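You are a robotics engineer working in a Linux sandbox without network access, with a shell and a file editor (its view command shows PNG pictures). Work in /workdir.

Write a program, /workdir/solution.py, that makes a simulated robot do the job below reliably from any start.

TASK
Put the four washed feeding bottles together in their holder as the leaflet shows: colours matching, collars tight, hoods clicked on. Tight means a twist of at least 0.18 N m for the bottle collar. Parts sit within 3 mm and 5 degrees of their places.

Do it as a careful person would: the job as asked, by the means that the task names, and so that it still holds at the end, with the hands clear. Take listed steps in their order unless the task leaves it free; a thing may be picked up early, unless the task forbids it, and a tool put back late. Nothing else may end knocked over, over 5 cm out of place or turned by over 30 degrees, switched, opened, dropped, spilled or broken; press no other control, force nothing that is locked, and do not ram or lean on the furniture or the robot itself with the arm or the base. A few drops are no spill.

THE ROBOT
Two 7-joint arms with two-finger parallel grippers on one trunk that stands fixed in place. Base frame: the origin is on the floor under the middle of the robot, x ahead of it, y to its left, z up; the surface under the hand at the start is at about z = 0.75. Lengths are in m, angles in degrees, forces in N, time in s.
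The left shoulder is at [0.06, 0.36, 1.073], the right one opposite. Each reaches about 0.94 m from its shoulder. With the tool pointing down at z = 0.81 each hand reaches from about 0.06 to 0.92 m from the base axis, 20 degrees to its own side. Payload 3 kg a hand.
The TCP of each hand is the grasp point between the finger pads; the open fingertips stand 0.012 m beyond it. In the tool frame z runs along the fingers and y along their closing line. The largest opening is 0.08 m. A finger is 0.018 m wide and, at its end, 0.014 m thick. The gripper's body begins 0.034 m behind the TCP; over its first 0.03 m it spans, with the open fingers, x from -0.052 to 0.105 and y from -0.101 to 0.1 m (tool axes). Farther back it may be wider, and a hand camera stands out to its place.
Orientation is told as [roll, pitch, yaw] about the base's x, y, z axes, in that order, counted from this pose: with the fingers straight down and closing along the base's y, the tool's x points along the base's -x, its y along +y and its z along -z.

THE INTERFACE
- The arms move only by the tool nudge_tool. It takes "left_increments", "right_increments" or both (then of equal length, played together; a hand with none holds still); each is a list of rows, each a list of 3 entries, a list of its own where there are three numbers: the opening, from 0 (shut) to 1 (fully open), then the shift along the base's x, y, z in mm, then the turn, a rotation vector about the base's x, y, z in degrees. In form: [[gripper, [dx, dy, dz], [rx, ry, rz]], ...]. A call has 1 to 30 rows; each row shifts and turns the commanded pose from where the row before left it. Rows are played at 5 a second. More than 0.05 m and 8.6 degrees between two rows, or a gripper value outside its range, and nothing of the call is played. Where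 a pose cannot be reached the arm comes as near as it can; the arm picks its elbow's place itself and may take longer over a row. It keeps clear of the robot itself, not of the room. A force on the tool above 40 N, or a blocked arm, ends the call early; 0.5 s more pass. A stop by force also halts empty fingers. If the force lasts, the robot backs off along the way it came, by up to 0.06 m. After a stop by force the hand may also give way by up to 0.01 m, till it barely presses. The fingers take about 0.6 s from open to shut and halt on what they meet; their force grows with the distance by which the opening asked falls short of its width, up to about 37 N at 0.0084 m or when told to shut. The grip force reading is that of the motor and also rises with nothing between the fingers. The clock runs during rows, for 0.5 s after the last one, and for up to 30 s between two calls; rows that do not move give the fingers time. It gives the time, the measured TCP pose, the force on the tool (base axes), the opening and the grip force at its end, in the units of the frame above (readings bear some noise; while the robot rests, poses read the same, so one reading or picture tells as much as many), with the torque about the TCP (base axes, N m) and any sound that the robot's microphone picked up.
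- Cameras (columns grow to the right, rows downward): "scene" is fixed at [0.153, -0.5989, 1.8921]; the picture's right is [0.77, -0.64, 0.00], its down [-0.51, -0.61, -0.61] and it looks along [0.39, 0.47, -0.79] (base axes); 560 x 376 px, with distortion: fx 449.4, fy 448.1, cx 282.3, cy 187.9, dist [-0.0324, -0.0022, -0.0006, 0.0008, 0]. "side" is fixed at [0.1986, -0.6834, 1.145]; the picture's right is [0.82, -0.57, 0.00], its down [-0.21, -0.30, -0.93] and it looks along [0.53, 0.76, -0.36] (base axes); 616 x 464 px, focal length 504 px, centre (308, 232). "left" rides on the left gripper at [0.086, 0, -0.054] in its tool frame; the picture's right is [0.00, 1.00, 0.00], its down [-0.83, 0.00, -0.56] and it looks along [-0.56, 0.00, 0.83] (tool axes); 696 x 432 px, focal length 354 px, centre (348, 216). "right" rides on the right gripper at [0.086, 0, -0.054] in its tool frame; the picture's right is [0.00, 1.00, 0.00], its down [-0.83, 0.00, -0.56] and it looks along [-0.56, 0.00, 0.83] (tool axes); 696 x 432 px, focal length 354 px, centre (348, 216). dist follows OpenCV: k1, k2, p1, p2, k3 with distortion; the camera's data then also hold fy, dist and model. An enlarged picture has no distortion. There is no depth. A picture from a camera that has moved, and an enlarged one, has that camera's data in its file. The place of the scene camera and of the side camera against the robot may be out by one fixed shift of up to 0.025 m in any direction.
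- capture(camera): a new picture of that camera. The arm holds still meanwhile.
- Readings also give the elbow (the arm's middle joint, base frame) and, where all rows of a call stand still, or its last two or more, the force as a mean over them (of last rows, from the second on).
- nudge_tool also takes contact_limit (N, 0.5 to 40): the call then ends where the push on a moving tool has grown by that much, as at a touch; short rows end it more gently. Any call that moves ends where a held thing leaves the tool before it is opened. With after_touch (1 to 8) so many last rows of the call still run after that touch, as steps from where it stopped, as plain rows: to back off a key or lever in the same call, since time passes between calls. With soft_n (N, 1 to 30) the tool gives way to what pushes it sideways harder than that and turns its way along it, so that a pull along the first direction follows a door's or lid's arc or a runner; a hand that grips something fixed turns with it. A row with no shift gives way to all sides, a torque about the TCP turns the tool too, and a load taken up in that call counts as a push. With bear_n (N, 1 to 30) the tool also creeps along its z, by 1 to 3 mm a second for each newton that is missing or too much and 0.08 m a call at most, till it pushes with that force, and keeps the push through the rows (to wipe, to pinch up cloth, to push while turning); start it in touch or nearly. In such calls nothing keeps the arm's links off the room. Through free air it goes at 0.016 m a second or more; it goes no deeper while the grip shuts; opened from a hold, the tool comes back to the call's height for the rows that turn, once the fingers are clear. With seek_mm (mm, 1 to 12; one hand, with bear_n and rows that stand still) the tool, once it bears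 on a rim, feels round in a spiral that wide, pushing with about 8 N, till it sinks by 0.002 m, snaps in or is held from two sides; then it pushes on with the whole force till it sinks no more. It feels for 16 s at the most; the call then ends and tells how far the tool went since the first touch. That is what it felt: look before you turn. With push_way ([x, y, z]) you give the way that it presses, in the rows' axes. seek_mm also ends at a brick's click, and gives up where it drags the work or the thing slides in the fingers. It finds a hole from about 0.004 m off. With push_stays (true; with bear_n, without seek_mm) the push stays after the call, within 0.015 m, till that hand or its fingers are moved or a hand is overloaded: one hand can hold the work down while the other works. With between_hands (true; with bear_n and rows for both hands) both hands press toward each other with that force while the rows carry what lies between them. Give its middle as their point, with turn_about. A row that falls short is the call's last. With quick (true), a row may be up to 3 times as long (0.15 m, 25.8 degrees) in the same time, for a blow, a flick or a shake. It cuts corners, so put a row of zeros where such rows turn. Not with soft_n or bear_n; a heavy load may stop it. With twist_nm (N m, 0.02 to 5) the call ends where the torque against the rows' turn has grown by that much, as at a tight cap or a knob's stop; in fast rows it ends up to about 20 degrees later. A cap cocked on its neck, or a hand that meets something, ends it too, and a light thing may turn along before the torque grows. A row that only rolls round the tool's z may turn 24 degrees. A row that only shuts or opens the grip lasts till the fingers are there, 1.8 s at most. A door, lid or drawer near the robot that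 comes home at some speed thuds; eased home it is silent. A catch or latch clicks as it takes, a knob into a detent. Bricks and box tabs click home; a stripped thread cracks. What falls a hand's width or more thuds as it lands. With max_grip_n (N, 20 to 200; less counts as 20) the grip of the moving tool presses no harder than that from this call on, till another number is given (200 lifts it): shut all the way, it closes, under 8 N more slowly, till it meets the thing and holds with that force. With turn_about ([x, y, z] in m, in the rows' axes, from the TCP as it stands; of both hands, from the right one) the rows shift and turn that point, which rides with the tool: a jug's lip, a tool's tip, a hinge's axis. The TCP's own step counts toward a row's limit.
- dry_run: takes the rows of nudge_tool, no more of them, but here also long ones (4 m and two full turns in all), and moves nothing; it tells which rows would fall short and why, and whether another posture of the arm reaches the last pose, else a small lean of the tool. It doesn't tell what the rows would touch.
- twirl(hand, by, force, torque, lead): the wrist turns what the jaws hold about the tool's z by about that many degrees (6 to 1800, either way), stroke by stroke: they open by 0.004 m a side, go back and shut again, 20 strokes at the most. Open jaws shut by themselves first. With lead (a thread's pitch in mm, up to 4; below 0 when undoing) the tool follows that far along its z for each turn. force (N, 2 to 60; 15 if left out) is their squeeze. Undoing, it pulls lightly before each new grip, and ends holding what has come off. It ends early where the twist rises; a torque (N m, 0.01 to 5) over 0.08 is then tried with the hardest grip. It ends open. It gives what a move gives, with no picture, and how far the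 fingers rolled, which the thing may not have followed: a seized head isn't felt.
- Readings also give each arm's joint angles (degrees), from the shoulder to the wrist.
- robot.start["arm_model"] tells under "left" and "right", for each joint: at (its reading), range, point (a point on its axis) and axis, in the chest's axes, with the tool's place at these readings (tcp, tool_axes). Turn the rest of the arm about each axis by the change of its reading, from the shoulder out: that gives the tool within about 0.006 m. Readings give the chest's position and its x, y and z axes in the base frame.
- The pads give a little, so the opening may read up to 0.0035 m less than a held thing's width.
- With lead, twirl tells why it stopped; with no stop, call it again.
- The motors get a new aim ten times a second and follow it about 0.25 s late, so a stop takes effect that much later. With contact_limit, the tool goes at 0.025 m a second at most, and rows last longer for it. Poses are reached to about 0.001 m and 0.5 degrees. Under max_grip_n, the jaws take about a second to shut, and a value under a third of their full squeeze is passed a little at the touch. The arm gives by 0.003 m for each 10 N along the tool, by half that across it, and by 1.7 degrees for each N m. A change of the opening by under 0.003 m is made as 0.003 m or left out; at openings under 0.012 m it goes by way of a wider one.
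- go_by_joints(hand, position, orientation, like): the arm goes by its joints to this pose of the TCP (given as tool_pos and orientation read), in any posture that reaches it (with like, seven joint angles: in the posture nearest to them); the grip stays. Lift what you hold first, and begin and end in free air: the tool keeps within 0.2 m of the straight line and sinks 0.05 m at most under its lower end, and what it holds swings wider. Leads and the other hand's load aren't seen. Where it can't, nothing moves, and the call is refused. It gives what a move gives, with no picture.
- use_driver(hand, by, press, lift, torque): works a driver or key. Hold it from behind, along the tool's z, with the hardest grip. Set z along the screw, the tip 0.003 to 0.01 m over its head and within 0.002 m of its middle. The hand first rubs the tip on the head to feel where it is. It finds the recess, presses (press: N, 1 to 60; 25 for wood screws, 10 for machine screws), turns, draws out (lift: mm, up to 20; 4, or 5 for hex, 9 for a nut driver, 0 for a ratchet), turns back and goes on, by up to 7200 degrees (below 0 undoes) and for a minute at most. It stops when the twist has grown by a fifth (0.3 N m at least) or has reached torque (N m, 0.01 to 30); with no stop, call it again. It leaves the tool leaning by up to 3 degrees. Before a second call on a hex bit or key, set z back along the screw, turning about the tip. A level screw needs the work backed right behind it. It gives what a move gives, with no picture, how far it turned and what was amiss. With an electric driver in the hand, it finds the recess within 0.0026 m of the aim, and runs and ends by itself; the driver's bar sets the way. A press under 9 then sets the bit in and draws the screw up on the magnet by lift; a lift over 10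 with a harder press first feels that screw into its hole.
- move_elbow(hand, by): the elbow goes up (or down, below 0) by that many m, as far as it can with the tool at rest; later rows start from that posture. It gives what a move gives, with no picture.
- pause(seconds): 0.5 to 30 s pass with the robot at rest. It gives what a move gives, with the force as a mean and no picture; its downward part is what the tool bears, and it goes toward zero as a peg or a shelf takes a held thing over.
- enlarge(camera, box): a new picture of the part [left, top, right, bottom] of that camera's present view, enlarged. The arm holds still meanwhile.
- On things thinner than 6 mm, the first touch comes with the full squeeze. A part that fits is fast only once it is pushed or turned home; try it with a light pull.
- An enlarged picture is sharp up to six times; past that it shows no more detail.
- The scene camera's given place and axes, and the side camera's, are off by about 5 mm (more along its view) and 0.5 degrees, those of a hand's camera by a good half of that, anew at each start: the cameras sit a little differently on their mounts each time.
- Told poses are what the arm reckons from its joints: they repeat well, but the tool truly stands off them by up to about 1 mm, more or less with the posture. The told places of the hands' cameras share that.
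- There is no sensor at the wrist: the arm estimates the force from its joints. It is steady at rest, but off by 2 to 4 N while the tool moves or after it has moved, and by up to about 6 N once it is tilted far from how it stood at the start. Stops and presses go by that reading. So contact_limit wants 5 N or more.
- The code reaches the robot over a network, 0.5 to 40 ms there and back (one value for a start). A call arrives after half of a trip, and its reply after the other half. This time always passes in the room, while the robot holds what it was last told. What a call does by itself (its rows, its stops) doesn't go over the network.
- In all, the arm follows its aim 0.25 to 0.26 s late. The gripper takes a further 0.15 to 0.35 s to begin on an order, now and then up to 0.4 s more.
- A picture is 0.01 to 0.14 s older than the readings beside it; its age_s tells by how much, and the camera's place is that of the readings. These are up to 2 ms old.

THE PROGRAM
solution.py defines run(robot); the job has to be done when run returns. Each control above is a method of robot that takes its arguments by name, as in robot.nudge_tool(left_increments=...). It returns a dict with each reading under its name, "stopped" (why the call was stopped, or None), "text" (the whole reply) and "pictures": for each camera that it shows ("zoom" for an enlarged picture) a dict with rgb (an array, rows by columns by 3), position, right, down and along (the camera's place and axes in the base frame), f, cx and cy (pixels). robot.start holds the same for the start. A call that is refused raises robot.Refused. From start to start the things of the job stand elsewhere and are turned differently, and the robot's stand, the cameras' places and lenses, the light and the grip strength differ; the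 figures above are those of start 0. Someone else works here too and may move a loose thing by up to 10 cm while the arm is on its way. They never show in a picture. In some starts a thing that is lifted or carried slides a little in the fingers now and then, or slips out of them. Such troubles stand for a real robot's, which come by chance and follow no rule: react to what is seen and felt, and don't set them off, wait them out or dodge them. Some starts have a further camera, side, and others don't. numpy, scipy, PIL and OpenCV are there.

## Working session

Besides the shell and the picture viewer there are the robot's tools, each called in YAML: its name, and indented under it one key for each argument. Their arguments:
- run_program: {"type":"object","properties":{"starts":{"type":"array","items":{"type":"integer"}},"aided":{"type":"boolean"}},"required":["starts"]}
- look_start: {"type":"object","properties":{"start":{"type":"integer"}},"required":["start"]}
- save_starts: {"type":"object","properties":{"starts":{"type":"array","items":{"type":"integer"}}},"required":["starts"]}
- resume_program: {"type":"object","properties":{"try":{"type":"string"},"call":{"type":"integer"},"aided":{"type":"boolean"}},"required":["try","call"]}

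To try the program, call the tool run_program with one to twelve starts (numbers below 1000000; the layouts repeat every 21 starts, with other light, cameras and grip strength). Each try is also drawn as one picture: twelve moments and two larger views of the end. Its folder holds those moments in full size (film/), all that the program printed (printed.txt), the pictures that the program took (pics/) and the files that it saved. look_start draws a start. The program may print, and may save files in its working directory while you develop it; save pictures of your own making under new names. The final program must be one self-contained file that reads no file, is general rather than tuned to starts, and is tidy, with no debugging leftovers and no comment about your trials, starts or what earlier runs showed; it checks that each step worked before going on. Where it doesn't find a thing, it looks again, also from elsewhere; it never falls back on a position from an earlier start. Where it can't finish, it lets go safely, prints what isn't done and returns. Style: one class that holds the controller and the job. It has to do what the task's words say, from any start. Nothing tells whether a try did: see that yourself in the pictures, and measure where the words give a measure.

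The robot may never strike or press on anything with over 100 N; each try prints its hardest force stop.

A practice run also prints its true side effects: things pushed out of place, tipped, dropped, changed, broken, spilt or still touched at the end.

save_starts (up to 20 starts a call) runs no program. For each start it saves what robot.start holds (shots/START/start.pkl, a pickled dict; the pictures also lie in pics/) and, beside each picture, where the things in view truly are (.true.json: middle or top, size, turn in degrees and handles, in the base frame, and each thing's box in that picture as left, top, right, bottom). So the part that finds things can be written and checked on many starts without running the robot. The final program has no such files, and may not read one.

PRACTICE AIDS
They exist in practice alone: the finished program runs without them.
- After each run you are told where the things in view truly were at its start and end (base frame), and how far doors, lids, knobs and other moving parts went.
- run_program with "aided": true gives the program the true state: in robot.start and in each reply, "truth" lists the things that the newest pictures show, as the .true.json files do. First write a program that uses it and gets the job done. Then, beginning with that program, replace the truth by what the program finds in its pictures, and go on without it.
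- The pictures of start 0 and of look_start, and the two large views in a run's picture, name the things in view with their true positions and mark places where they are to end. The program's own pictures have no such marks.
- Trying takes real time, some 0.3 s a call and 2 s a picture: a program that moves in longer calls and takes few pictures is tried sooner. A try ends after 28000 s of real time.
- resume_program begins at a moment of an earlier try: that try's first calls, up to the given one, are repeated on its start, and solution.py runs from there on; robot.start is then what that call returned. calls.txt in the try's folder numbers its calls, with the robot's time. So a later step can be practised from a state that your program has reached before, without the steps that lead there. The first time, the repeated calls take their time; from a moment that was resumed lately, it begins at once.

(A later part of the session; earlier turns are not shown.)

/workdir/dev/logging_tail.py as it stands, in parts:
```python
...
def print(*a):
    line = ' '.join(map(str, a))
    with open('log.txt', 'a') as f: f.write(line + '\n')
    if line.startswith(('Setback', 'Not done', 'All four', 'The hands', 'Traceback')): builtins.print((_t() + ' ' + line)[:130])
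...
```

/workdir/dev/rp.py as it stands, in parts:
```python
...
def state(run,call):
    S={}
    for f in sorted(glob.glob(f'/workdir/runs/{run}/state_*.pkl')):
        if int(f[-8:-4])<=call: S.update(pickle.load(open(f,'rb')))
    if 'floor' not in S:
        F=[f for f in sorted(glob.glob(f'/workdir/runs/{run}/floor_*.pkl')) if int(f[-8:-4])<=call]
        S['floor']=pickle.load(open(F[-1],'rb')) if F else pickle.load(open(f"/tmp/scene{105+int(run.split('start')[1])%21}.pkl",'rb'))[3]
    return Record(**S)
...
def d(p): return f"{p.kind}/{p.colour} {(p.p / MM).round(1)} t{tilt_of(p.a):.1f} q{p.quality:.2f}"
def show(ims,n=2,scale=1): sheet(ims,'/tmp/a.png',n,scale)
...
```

```bash
cd /workdir; grep -H "^Setback" runs/0[23][0-9]_*/log.txt | sed -e 's/runs.//; s/.log.txt//' | cut -c1-120 | uniq -c | tail -70
```

```text
     12 030_start0:Setback: there is no way to move the blue collar
      1 033_start261:Setback: the right hand missed the amber teat
      1 033_start264:Setback: the right hand missed the amber teat
      1 033_start269:Setback: the right hand missed the amber teat
      1 034_start273:Setback: the tube does not go onto the pink place
      1 034_start275:Setback: the amber teat is not where it was
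      1 034_start275:Setback: the teat is not in the left hand
      1 034_start275:Setback: the teat does not sit right on the pink place
      1 034_start275:Setback: the pink collar did not get tight
      1 034_start278:Setback: the holder is not where it was
      1 034_start278:Setback: the white tube is not where it was
      1 034_start278:Setback: the holder is not where it was
      1 034_start278:Setback: the hood is not in the right hand
      2 034_start282:Setback: the left hand has no room at the white tube
      1 034_start282:Setback: the teat is not in the right hand
      1 034_start282:Setback: it found no way there; nothing moved
      2 034_start282:Setback: there is no room to hold the pink bottle
      1 034_start288:Setback: it found no way there; nothing moved
      1 034_start288:Setback: the white tube is not where it was
      1 034_start288:Setback: the right hand missed the green collar
Hood: squashes (.0438 at 37N), slides home at ~8 N (base .8755), real click at 18-20 N (bear_n), reply key "heard": "snap", 1.2 mm lower. Ring pitch .078
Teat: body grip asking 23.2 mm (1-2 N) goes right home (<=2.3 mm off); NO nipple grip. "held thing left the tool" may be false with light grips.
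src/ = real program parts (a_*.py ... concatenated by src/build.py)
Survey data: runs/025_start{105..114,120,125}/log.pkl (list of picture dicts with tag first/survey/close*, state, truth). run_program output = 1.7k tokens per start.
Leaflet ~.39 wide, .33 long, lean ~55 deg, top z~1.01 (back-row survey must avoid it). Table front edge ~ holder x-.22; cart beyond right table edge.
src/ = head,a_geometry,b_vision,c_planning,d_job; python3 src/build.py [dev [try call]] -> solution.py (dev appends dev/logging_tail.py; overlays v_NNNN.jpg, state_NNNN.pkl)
```

```bash
cd /workdir; for r in 273 275; do grep -B14 -A3 "^Setback" runs/034_start$r/log.txt | grep -v -E "STEP|posture" | cut -c1-210; echo ======; done
```

```text
[249 t395]    held d[-1.4  1.8  1.8] da[-0.5 -0.2  0.5] q0.65 w0.0129 f39.8  ERR [ 1.3  0.2 -1. ] tilt 78
[256 t403]    held d[ 1.2 -1.  -0.9] da[ 0.2  1.1 -0.3] q0.32 w0.0125 f40.0  ERR [ 0.1 -0.4  4.4] tilt 2
[256 t403]    stack pink [664.5 245.  760. ] d[-0.7  0.9 -0. ] off-ring [-0.1  0. ] q [0.0, 0.6]  ERR [ 0.5  1.  -0. ] tilt 0
[259 t411]    stop stopped in row 26 (left hand): the force on the tool changed by as much as was asked None [0.6642, 0.2469, 0.8965] F [-0.1, -0.4, 2.6] w 0.0125
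[259 t411]    down [ 0.5 -0.6  4.8] F [-0.1, -0.4, 2.6] tilt 46
[267 t419]    held d[-1.   0.2 -1.6] da[-0.1 -0.5  0.1] q0.29 w0.0125 f39.9  ERR [0.4 0.  8. ] tilt 0
[267 t419]    stack pink [664.4 245.2 760. ] d[-0.   0.2 -0. ] off-ring [-0.2  0. ] q [0.0, 0.56]  ERR [ 0.4  1.2 -0. ] tilt 0
[270 t427]    stop stopped in row 25 (left hand): the force on the tool changed by as much as was asked None [0.6647, 0.2466, 0.898] F [-0.1, -1.3, 0.7] w 0.0125
[270 t427]    down [ 0.8 -0.   8.1] F [-0.1, -1.3, 0.7] tilt 45
[278 t434]    held d[ 0.4 -0.1 -0.5] da[ 0.  -0.1 -0. ] q0.32 w0.0125 f40.2  ERR [0.7 0.9 8.4] tilt 0
[278 t434]    stack pink [664.4 245.3 760. ] d[-0.   0.1 -0. ] off-ring [-0.3 -0. ] q [0.0, 0.56]  ERR [ 0.4  1.3 -0. ] tilt 0
[281 t443]    stop stopped in row 25 (left hand): the force on the tool changed by as much as was asked None [0.6645, 0.2458, 0.8979] F [-0.6, 0.0, 0.7] w 0.0125
[281 t443]    down [ 0.4 -0.2  8.1] F [-0.6, 0.0, 0.7] tilt 45
[282 t444] FAILED
Setback: the tube does not go onto the pink place
[282 t444]  set down tube/white [527.7 139.7 753.9] t78 q0.00
[289 t455]    held d[0.5 0.9 0.3] da[-0.3 -0.3  0.3] q0.29 w0.0125 f40.0  ERR [-6.4 -3.8  2.7] tilt 78
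[291 t458]    down [ 0.  -0.5  2.3] F [0.6, 1.4, 4.7] tilt 33
======
[252 t417]  take left tube/white [598.9 395.6 761.9] t78 q0.69 slant -60 w0.015
[261 t434]    down [ 0.1 -0.6  0. ] F [0.1, 0.5, 0.1] tilt 19
[262 t436]    seen tube/white [598.3 396.  761.4] t77 q0.63 moved [-0.8  0.5 -0. ]  ERR [-0.8  1.   0.4] tilt 78 tool [8.0, 16.7, -87.4] w 0.0129 34.1
[265 t438]    held d[-1.4 -0.6  1.4] da[ 0.   1.  -0.1] q0.66 w0.0129 f33.7  ERR [-0.4 -0.6 -1.7] tilt 78
[272 t446]    held d[ 0.4  0.7 -1.4] da[-0.1  0.1  0.2] q0.30 w0.0129 f34.0  ERR [-0.1 -0.4  0.1] tilt 0
[272 t446]    stack pink [690.5 238.7 760. ] d[-2.3  1.2  0. ] off-ring [-0.1 -0.7] q [0.0, 0.84]  ERR [-2.5  2.7  0. ] tilt 0
[275 t454]    down [ 0.1 -0.6  0.6] F [2.6, 1.0, 1.7] tilt 61
[280 t460]    stack pink [691.1 238.  760. ] d[ 0.6 -0.7 -0. ] off-ring [ 0.2 -1. ] q [0.0, 0.5]  ERR [-1.9  2.  -0. ] tilt 0
[280 t460]    seated tube/white [691.6 237.2 805.5] t0 q0.81 off [ 0.5 -0.8 -0.5]  ERR [-1.4  1.4 -0.5] tilt 0
[280 t460]  take left teat/amber [644.7 -87.7 759. ] t0 q0.64 slant 0 w0.025
[285 t469]    seen teat/amber [644.9 -87.5 759. ] t0 q0.02 moved [ 0.2  0.2 -0. ]  tool [-0.1, -0.2, -75.3] w 0.08 0.1
[285 t469] FAILED
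Setback: the amber teat is not where it was
[321 t518] SURVEY [0.7019 0.1198 0.76  ] 4 blocks; wanted [] cpu 20 [array([ 2.5, -0.8, -0.1]), array([-2.1, -0.1, -0.9])]
   weak: []
--
[365 t602]    held d[ 1.  -0.4 -0.3] da[ 0.1  1.9 -0. ] q0.74 w0.0212 f3.8  ERR [-0.4 -0.7  0.9] tilt 0
[370 t607]    held d[ 0.7  0.2 -0.4] da[ 0.   0.5 -0. ] q0.80 w0.0212 f4.0  ERR [-0.3 -1.   1. ] tilt 2
[370 t607]    stack yellow [703.9  81.1 760. ] d[0.5 0.3 0. ] off-ring [-0.9  0.9] q [0.33, 0.51, 0.57]  ERR [-0.1  0.1 -0. ] tilt 0
[373 t611]    down [-0.7  0.2  1.2] F [0.5, -1.8, 1.7] tilt 17
[375 t614]    down [ 0.5 -0.2  0.1] F [0.3, -1.0, 1.0] tilt 17
[380 t619]    stack yellow [703.9  81.1 760. ] d[-0.  0. -0.] off-ring [-0.9  0.7] q [0.39, 0.51, 0.12]  ERR [-0.1  0.1 -0. ] tilt 0
[380 t619]    seated teat/amber [703.5  81.  874.7] t0 q0.68 off [-0.3 -0.2 -0.3]  ERR [-0.4  0.9 -0.5] tilt 0
[380 t619]  take left teat/amber [ 520.2 -123.5  757.1] t20 q0.58 slant -15 w0.025
[390 t640]    down [-0.  -0.   0.1] F [1.1, 0.4, -0.1] tilt 11
[391 t642]    stop stopped in row 3 (left hand): the held thing left the tool None [0.5141, -0.1219, 0.774] F [1.0, -0.3, -0.1] w 0.0175
[392 t644]    seen teat/amber [ 520.6 -121.7  757. ] t21 q0.75 moved [ 0.2  1.8 -0.1]  ERR [1.  1.2 0.6] tilt 22 tool [10.4, 3.0, -150.7] w 0.0173 18.7
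[395 t646]    lost teat/amber [ 522.9 -120.7  828.3] t28 q0.17 0.0216 0.0
[395 t646] FAILED
Setback: the teat is not in the left hand
[432 t699] SURVEY [0.7016 0.1197 0.76  ] 4 blocks; wanted [] cpu 23 [array([ 2.9, -0.7, -0.1]), array([-1.9, -0.3, -1.1])]
   weak: []
--
[461 t764]    seated teat/amber [698.5 159.1 874.7] t0 q0.56 off [-0.1 -0.8 -0.3]  ERR [-0.6  1.1 -0.6] tilt 0
[461 t764]  take left teat/amber [ 560.1 -132.6  776.6] t111 q0.69 slant -75 w0.025
[472 t782]    down [ 0.7 -0.7  0.6] F [-0.1, 1.3, -0.5] tilt 35
[473 t784]    stop stopped in row 3 (left hand): the held thing left the tool None [0.57, -0.1194, 0.7749] F [0.2, 1.4, -0.9] w 0.0214
[474 t785]    seen teat/amber [ 560.6 -131.3  776.5] t110 q0.83 moved [0.6 1.3 0. ]  ERR [-0.4  1.1  0.9] tilt 110 tool [0.5, 35.2, 55.3] w 0.0214 3.4
[477 t787]    held d[0.6 0.3 0.2] da[-0.1  0.   0.3] q0.74 w0.0214 f3.0  ERR [-0.1  0.8  0.8] tilt 110
[484 t797]    held d[ 0.8 -0.  -0.7] da[ 0.1 -0.2 -0.3] q0.66 w0.0214 f3.2  ERR [-0.5  1.9 -1.3] tilt 0
[484 t797]    stack pink [693.4 236.6 760. ] d[ 0.3 -0.6 -0. ] off-ring [-0.  -0.8] q [0.0, 0.52, 0.32]  ERR [ 0.4  0.6 -0. ] tilt 0
[487 t802]    down [ 0.4 -0.2  0.5] F [2.3, -0.2, 0.7] tilt 75
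[489 t805]    down [ 0.3  0.  -0.7] F [1.7, 0.1, 1.4] tilt 75
[494 t810]    stack pink [693.3 245.8 760. ] d[-0.1  9.2  0. ] off-ring [1.7 0.3] q [0.0, 0.0, 0.16]  ERR [ 0.3  9.8 -0. ] tilt 0
[494 t810]    seated teat/amber [693.3 237.6 874.2] t0 q0.73 off [-0.  -8.2 -0.8]  ERR [-0.8  1.6 -1. ] tilt 0
[494 t810] FAILED
Setback: the teat does not sit right on the pink place
[529 t857] SURVEY [0.7017 0.1195 0.76  ] 4 blocks; wanted [] cpu 22 [array([ 3.6, -0.9, -0.3]), array([-2. , -0.2, -0.8])]
   weak: []
--
[815 t1436]    stack yellow [706.   80.1 760. ] d[-0.2 -0.  -0. ] off-ring [-1.  -0.5] q [0.0, 0.0, 0.0, 0.18, 0.34]  ERR [ 0.   0.1 -0. ] tilt 0
[823 t1454]    stack yellow [706.5  80.5 760. ] d[ 0.5  0.4 -0. ] off-ring [-0.6 -0.2] q [0.27, 0.53, 0.0, 0.51, 0.4]  ERR [ 0.5  0.5 -0. ] tilt 0
[826 t1461]    down [ 0.3 -0.2 -0.2] F [-0.5, -0.1, 0.8] tilt 0
[833 t1472]    twist left True [(0.08, -0.06), (0.06, -0.03), (0.52, -0.47), (0.44, -0.61), (0.51, -0.63), (0.6, -0.67)] F [-0.1, 0.9, -0.7] [-0.8, 1.0, -0.2] [44.6, 57.7, -2.8, 88.1, -130.6, 61.4, -23.9]
[843 t1490]    stack green [710.9   2.9 760. ] d[-4.   0.6 -0. ] off-ring [ 0.6 -0.3] q [0.0, 0.0, 0.0, 0.31, 0.35]  ERR [-0.1 -0.1 -0. ] tilt 0
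[851 t1508]    stack green [711.3   2.7 760. ] d[ 0.4 -0.2  0. ] off-ring [ 0.5 -0.2] q [0.61, 0.56, 0.0, 0.65, 0.42]  ERR [ 0.3  0.7 -0. ] tilt 0
[854 t1514]    down [-0.3 -0.1  0.1] F [-0.4, 0.7, 0.0] tilt 0
[863 t1527]    twist left True [(0.15, -0.3), (0.18, -0.33), (0.37, -0.54), (0.42, -0.67), (0.6, -0.8), (0.59, -0.87), (0.49, -0.88), (0.63, -0.96)] F [0.1, -1.0, -0.4] [-1.4, 1.3, -0.9] [41.1, 51.2, -5.8, 100.
[873 t1546]    stack pink [694.4 234.4 760. ] d[-1.8 -2.4  0. ] off-ring [ 1.3 -0.3] q [0.0, 0.0, 0.0, 0.41, 0.37]  ERR [-0.6 -0.6 -0. ] tilt 0
[875 t1551]    stop stopped in row 13 (right hand): the force on the tool changed by as much as was asked None [0.6902, 0.2333, 0.881] F [-0.5, -1.3, -1.1] w 0.0658
[877 t1554] FAILED
Setback: the pink collar did not get tight
[912 t1604] SURVEY [0.7017 0.1192 0.76  ] 4 blocks; wanted [] cpu 17 [array([ 2.3, -1. , -0.1]), array([-1.9, -0.3, -1. ])]
   weak: []
======
```

```bash
cd /workdir; cat > /tmp/s.py <<'E'
exec(open('/workdir/dev/rp.py').read())
for c in (40,322):
    S=state('034_start275',c); print([d(p) for p in S.loose if p.kind=='teat'])
ims=[cv2.imread(f'/workdir/runs/034_start275/v_{n:04d}.jpg')[...,::-1] for n in (285,494,873,484)]
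show(ims,2)
E
./py /tmp/s.py; grep -i -E "teat|side eff|pushed|moved" runs/034_start275/printed.txt | head; ls runs/034_start275 | grep -v -E "^v_|^state"; awk '$1>=866 && $1<=880' runs/034_start275/trace.txt | cut -c1-200
```

```text
['teat/amber [644.7 -87.7 759. ] t0.2 q0.64', 'teat/amber [ 520.2 -123.1  757.1] t20.8 q0.59', 'teat/amber [762.6 -65.7 758.7] t0.6 q0.57', 'teat/amber [ 614.9 -318.3  750.9] t1.2 q0.57']
['teat/amber [ 520.2 -123.5  757.1] t20.1 q0.58', 'teat/amber [762.8 -66.1 758.7] t0.3 q0.62', 'teat/amber [ 614.7 -318.7  751.2] t1.4 q0.58', 'teat/amber [ 693.2 -113.7  759.3] t0.4 q0.68']
[285 t469] Setback: the amber teat is not where it was
[395 t646] Setback: the teat is not in the left hand
[494 t810] Setback: the teat does not sit right on the pink place
calls.txt
film
film.png
floor_0038.pkl
floor_0321.pkl
floor_0432.pkl
floor_0529.pkl
floor_0912.pkl
log.txt
pics
printed.txt
solution.py
trace.txt
views.pkl
866 nudge_tool 1532.3 [0.7111, 0.0028, 1.0602] [0.0, 0.0, -174.7] [18.9, 39.5, 15.6, 63.6, -10.0, 78.1, -141.6] [0.3008, 0.2541, 1.2661] [-1.0, 0.3, -0.9] [-0.16, -0.13, -0.07] 0.061 0.1
867 nudge_tool 1533.6 [0.7068, 0.0023, 0.8128] [-0.9, 86.6, -175.7] [41.0, 51.0, -6.0, 100.6, -143.0, 60.5, -12.7] [0.29, -0.1711, 1.2081] [-0.8, 0.2, -1.6] [0.09, 0.1, -0.2] 0.0607 0.1
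868 nudge_tool 1535.8 [0.7067, 0.0025, 0.9501] [-0.5, 86.6, -175.3] [41.4, 33.5, -7.3, 107.8, -141.2, 52.0, -19.7] [0.2491, -0.2081, 1.2912] [-2.3, 0.1, -0.1] [0.17, 0.21, -0.22] 0.0607 0.0
869 nudge_tool 1541.3 [0.3503, 0.3902, 1.1491] [-0.1, -0.1, 0.1] [-9.1, -50.0, 2.3, 149.6, 1.9, 80.3, -7.8] [-0.1261, 0.327, 1.3391] [0.9, 0.7, -1.2] [-0.19, 0.09, -0.23] 0.0798 0.0
870 nudge_tool 1544.0 [0.6924, 0.2353, 0.9515] [-3.3, 87.1, -173.9] [48.2, 56.0, 0.8, 69.5, -123.2, 49.1, -43.3] [0.264, -0.13, 1.181] [-0.2, -2.0, -1.7] [0.01, -0.04, -0.09] 0.0607 0.0
871 nudge_tool 1545.0 [0.6923, 0.2367, 0.952] [-3.3, 87.1, -173.3] [48.2, 56.0, 0.7, 69.3, -123.6, 48.6, -43.2] [0.2651, -0.13, 1.1811] [-0.8, -1.8, -1.8] [0.04, -0.05, -0.02] 0.0607 0.1
872 nudge_tool 1545.7 [0.6922, 0.2367, 0.9521] [-3.3, 87.1, -173.4] [48.2, 56.0, 0.7, 69.3, -123.6, 48.6, -43.2] [0.2651, -0.13, 1.1811] [-0.9, -1.8, -1.8] [0.03, -0.05, -0.02] 0.0607 0.1
874 nudge_tool 1547.7 [0.6902, 0.2338, 0.9319] [4.3, 86.8, -165.8] [48.5, 57.3, 0.4, 69.6, -124.3, 49.2, -41.9] [0.2659, -0.1268, 1.1739] [-1.7, -1.1, -0.5] [-0.03, 0.23, -0.17] 0.0658 0.1
875 nudge_tool 1550.8 [0.6902, 0.2333, 0.881] [5.2, 86.7, -164.9] [47.9, 63.5, 1.7, 65.9, -126.5, 51.1, -39.9] [0.273, -0.1208, 1.1402] [-0.5, -1.3, -1.1] [-0.04, 0.03, -0.21] 0.0658 0.0
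876 nudge_tool 1552.0 [0.6903, 0.2334, 0.8815] [4.0, 86.8, -166.1] [47.9, 63.4, 1.6, 65.9, -126.5, 51.1, -39.8] [0.2729, -0.121, 1.1409] [-0.4, -1.5, -0.8] [0.01, 0.05, -0.17] 0.0658 0.1
877 nudge_tool 1553.5 [0.6902, 0.2334, 0.9506] [3.9, 86.9, -166.0] [47.7, 55.3, 1.3, 70.8, -124.4, 48.9, -43.0] [0.2651, -0.1319, 1.1852] [-0.5, -1.3, -1.5] [0.01, 0.1, -0.25] 0.0658 0.0
878 nudge_tool 1555.4 [0.6316, 0.2232, 1.0699] [4.3, 86.9, -165.6] [50.4, 35.5, 1.6, 87.9, -119.4, 49.7, -47.7] [0.2179, -0.165, 1.2821] [-1.4, -0.2, -0.7] [0.07, 0.11, -0.29] 0.0798 0.0
879 go_by_joints 1559.0 [0.3498, -0.3904, 1.15] [-0.1, -0.2, 0.0] [-5.5, -50.1, -0.3, 149.6, -0.3, 80.3, -5.6] [-0.1289, -0.342, 1.339] [-0.3, -1.4, 1.1] [0.12, 0.0, -0.08] 0.0798 0.0
880 nudge_tool 1559.9 [0.3507, 0.39, 1.149] [-0.1, 0.0, 0.0] [-9.0, -49.9, 2.3, 149.6, 1.9, 80.2, -7.9] [-0.1261, 0.3268, 1.3401] [-0.2, 1.0, -0.9] [-0.28, -0.02, -0.18] 0.0798 0.0
```

View /tmp/a.png

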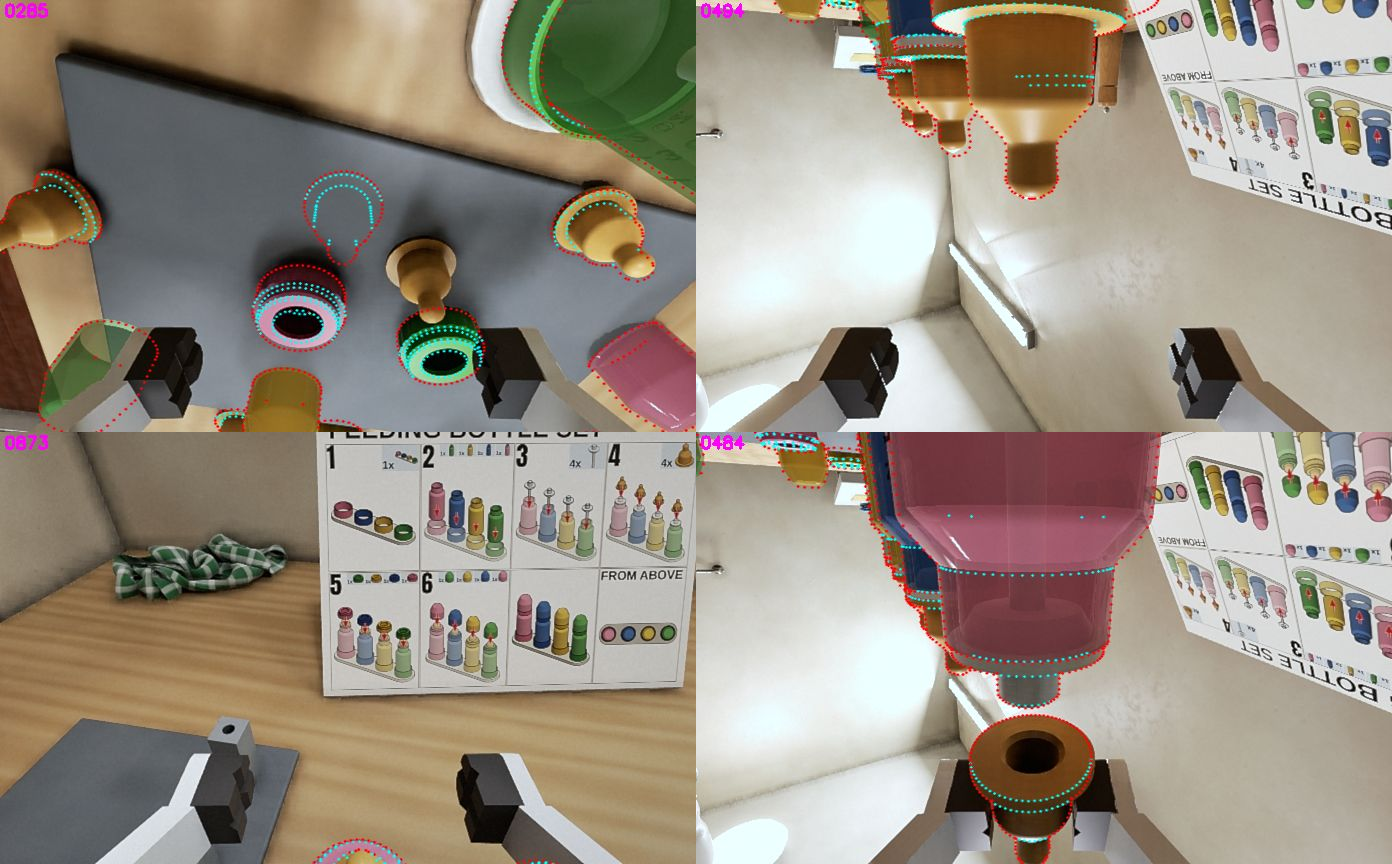

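```bash
cd /workdir; for r in 278 288; do grep -B7 -A1 "^Setback" runs/034_start$r/log.txt | grep -v -E "STEP|posture" | cut -c1-190; echo ======; done; cat > /tmp/s.py <<'E'
exec(open('/workdir/dev/rp.py').read())
import os
def near(run,n):
    return max(int(f[2:6]) for f in os.listdir('/workdir/runs/'+run) if f.startswith('v_') and int(f[2:6])<=n)
L=[l for l in open('/workdir/runs/034_start278/printed.txt') if 'not where' in l]+[l for l in open('/workdir/runs/034_start288/printed.txt') if 'not where' in l]
R=['034_start278']*3+['034_start288']
ims=[cv2.imread(f'/workdir/runs/{r}/v_{near(r,int(l[1:].split()[0])):04d}.jpg')[...,::-1] for r,l in zip(R,L)]
show(ims,2)
E
./py /tmp/s.py
```

```text
[276 t483]  take left tube/white [434.1  33.4 753.9] t78 q0.00 slant 45 w0.015
[292 t504]    down [-0.1 -0.1  0.6] F [0.8, -3.1, -0.3] tilt 34
[293 t506]    seen tube/white [434.3  33.1 754. ] t79 q0.39 moved [-4.4 -0.5 -0.4]  ERR [0.  1.  0.1] tilt 78 tool [-4.1, -33.8, -79.2] w 0.0136 41.1
[296 t508]    held d[-1.   0.5  0.4] da[-0.1  0.2 -0.1] q0.42 w0.0136 f41.2  ERR [0.8 0.3 0.1] tilt 78
[303 t516]    held d[-0.4  0.7 -1. ] da[-0.2  0.8 -0.2] q0.49 w0.0136 f41.3  ERR [ 1.3 -1.6  0.2] tilt 2
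[303 t516] FAILED
Setback: the holder is not where it was
[303 t516]  set down tube/white [496.9  33.6 753.9] t78 q0.00
--
[312 t530]    down [-0.2  0.3 -0.5] F [1.4, -2.2, 2.3] tilt 34
[349 t580] SURVEY [0.614  0.0724 0.76  ] 4 blocks; wanted [] cpu 22 [array([0.6, 0.6, 5.2]), array([ 1. , -1. ,  2.7])]
   weak: []
[349 t580]  take left tube/white [495.   33.2 754.4] t78 q0.59 slant 45 w0.015
[357 t618]    seen tube/white [493.   32.  756.5] t81 q0.29 moved [-1.9 -0.8 -0. ]  ERR [-1.  -0.6  0.8] tilt 78 tool [9.5, -32.8, -91.0] w 0.0798 0.1
[357 t618] FAILED
Setback: the white tube is not where it was
--
[851 t1510]    stack blue [612.1 109.9 760. ] d[-1.3  1.7  0. ] off-ring [-0.4 -0.4] q [0.0, 0.0, 0.0, 0.2, 0.37]  ERR [-1.  -0.1  0. ] tilt 0
[859 t1528]    stack blue [613.3 110.1 760. ] d[ 1.2  0.1 -0. ] off-ring [-0.4 -0.4] q [0.35, 0.44, 0.0, 0.47, 0.34]  ERR [0.2 0.  0. ] tilt 0
[862 t1535]    down [-1.  0.  0.] F [-1.9, 1.2, -0.5] tilt 0
[869 t1546]    twist left True [(0.09, 0.04), (0.11, 0.03), (0.59, -0.35), (0.66, -0.55), (0.52, -0.44), (0.48, -0.36)] F [-1.1, -1.3, 0.9] [3.2, -0.2, -3.4] [51.4, 52.0, 0.1, 99.6, -123.9, 
[879 t1564] FAILED
Setback: the holder is not where it was
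--
[1094 t1946]  take right hood/pink [ 814.6 -210.   750.4] t0 q0.60 slant -15 w0.048600000000000004
[1103 t1961]    down [ 0.  -0.1  0.7] F [-1.0, 0.3, -1.9] tilt 15
[1104 t1963]    seen hood/pink [ 813.5 -210.5  750.4] t0 q0.74 moved [-1.3 -0.7 -0.1]  ERR [-0.6 -0.6 -0.3] tilt 0 tool [-0.5, -15.3, 60.2] w 0.0479 7.2
[1107 t1965]    held d[-1.2  0.4  1.4] da[-0.4 -0.8  0.1] q0.78 w0.0479 f7.2  ERR [ 0.5  0.7 -1.2] tilt 0
[1109 t1968]    stop stopped in row 12 (right hand): the held thing left the tool thud [0.7229, -0.0348, 1.0026] F [1.2, -1.9, -2.6] w 0.0458
[1111 t1969]    lost hood/pink [722.6 -35.9 979.1] t5 q0.17 0.0458 0.0
[1111 t1969] FAILED
Setback: the hood is not in the right hand
[1145 t2016] SURVEY [0.6152 0.0718 0.76  ] 4 blocks; wanted [] cpu 16 [array([0.8, 0.7, 5.1]), array([ 1.1, -1.1,  2.5])]
======
[156 t284]    down [-0.2  0.5  0.5] F [-0.7, -1.9, -0.4] tilt 14
[159 t289]  take left bottle/yellow [518.   71.3 774.9] t90 q0.00 slant 60 w0.05
[170 t304]    down [-0.2  0.3  0.3] F [-3.1, 0.3, 2.0] tilt 30
[171 t305]    seen bottle/yellow [518.2  70.1 774.6] t90 q0.82 moved [-0.3 -1.3 -0.4]  ERR [ 0.1  0.  -0.5] tilt 90 tool [-0.1, -30.1, -78.8] w 0.0486 32.4
[174 t308]    held d[ 0.7  0.7 -0.1] da[0.1 0.1 0.1] q0.58 w0.0486 f32.2  ERR [ 0.5 -0.1 -0.1] tilt 90
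[177 t313] FAILED
Setback: it found no way there; nothing moved
[177 t313]  set down bottle/yellow [507.4 126.3 750. ] t0 q0.00
--
[373 t674]  set down tube/white [521.1 178.7 753.9] t78 q0.00
[378 t683]    held d[-2.2  1.1  0.1] da[0.  0.  0.2] q0.67 w0.0065 f31.8  ERR [ 1.  -0.7 -0.2] tilt 78
[380 t686]    down [ 0.6 -0.3  0.3] F [0.1, -0.3, 1.2] tilt 12
[383 t691]  take left tube/white [521.1 178.7 753.9] t78 q0.00 slant 45 w0.015
[390 t699]    seen tube/white [517.5 177.4 754.5] t79 q0.22 moved [-2.5 -0.8 -0. ]  ERR [-0.5  0.5  0.4] tilt 78 tool [4.6, -32.8, -72.6] w 0.0794 0.1
[390 t699] FAILED
Setback: the white tube is not where it was
[426 t748] SURVEY [0.667  0.1264 0.76  ] 4 blocks; wanted [] cpu 20 [array([0.8, 1.4, 0.1]), array([ 0.7,  0.3, -1.1])]
--
[637 t1119]  take right collar/green [ 793.4 -322.9  750.1] t1 q0.60 slant 0 w0.0492
[648 t1142]    stop stopped in row 11 (right hand): the force on the tool changed by as much as was asked None [0.7929, -0.3238, 0.7702] F [-0.8, 2.2, 0.7] w 0.0612
[648 t1142]    down [-0.2 -0.4  5.7] F [-0.8, 2.2, 0.7] tilt 0
[651 t1146]    seen collar/green [ 793.  -323.4  750. ] t0 q0.59 moved [-0.4 -0.4 -0. ]  tool [0.1, 0.3, 0.3] w 0.0802 0.0
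[651 t1146] FAILED
Setback: the right hand missed the green collar
[687 t1196] SURVEY [0.6674 0.1262 0.76  ] 4 blocks; wanted [] cpu 20 [array([0.8, 1.4, 0.2]), array([ 0.5,  0.4, -1.3])]
======
```

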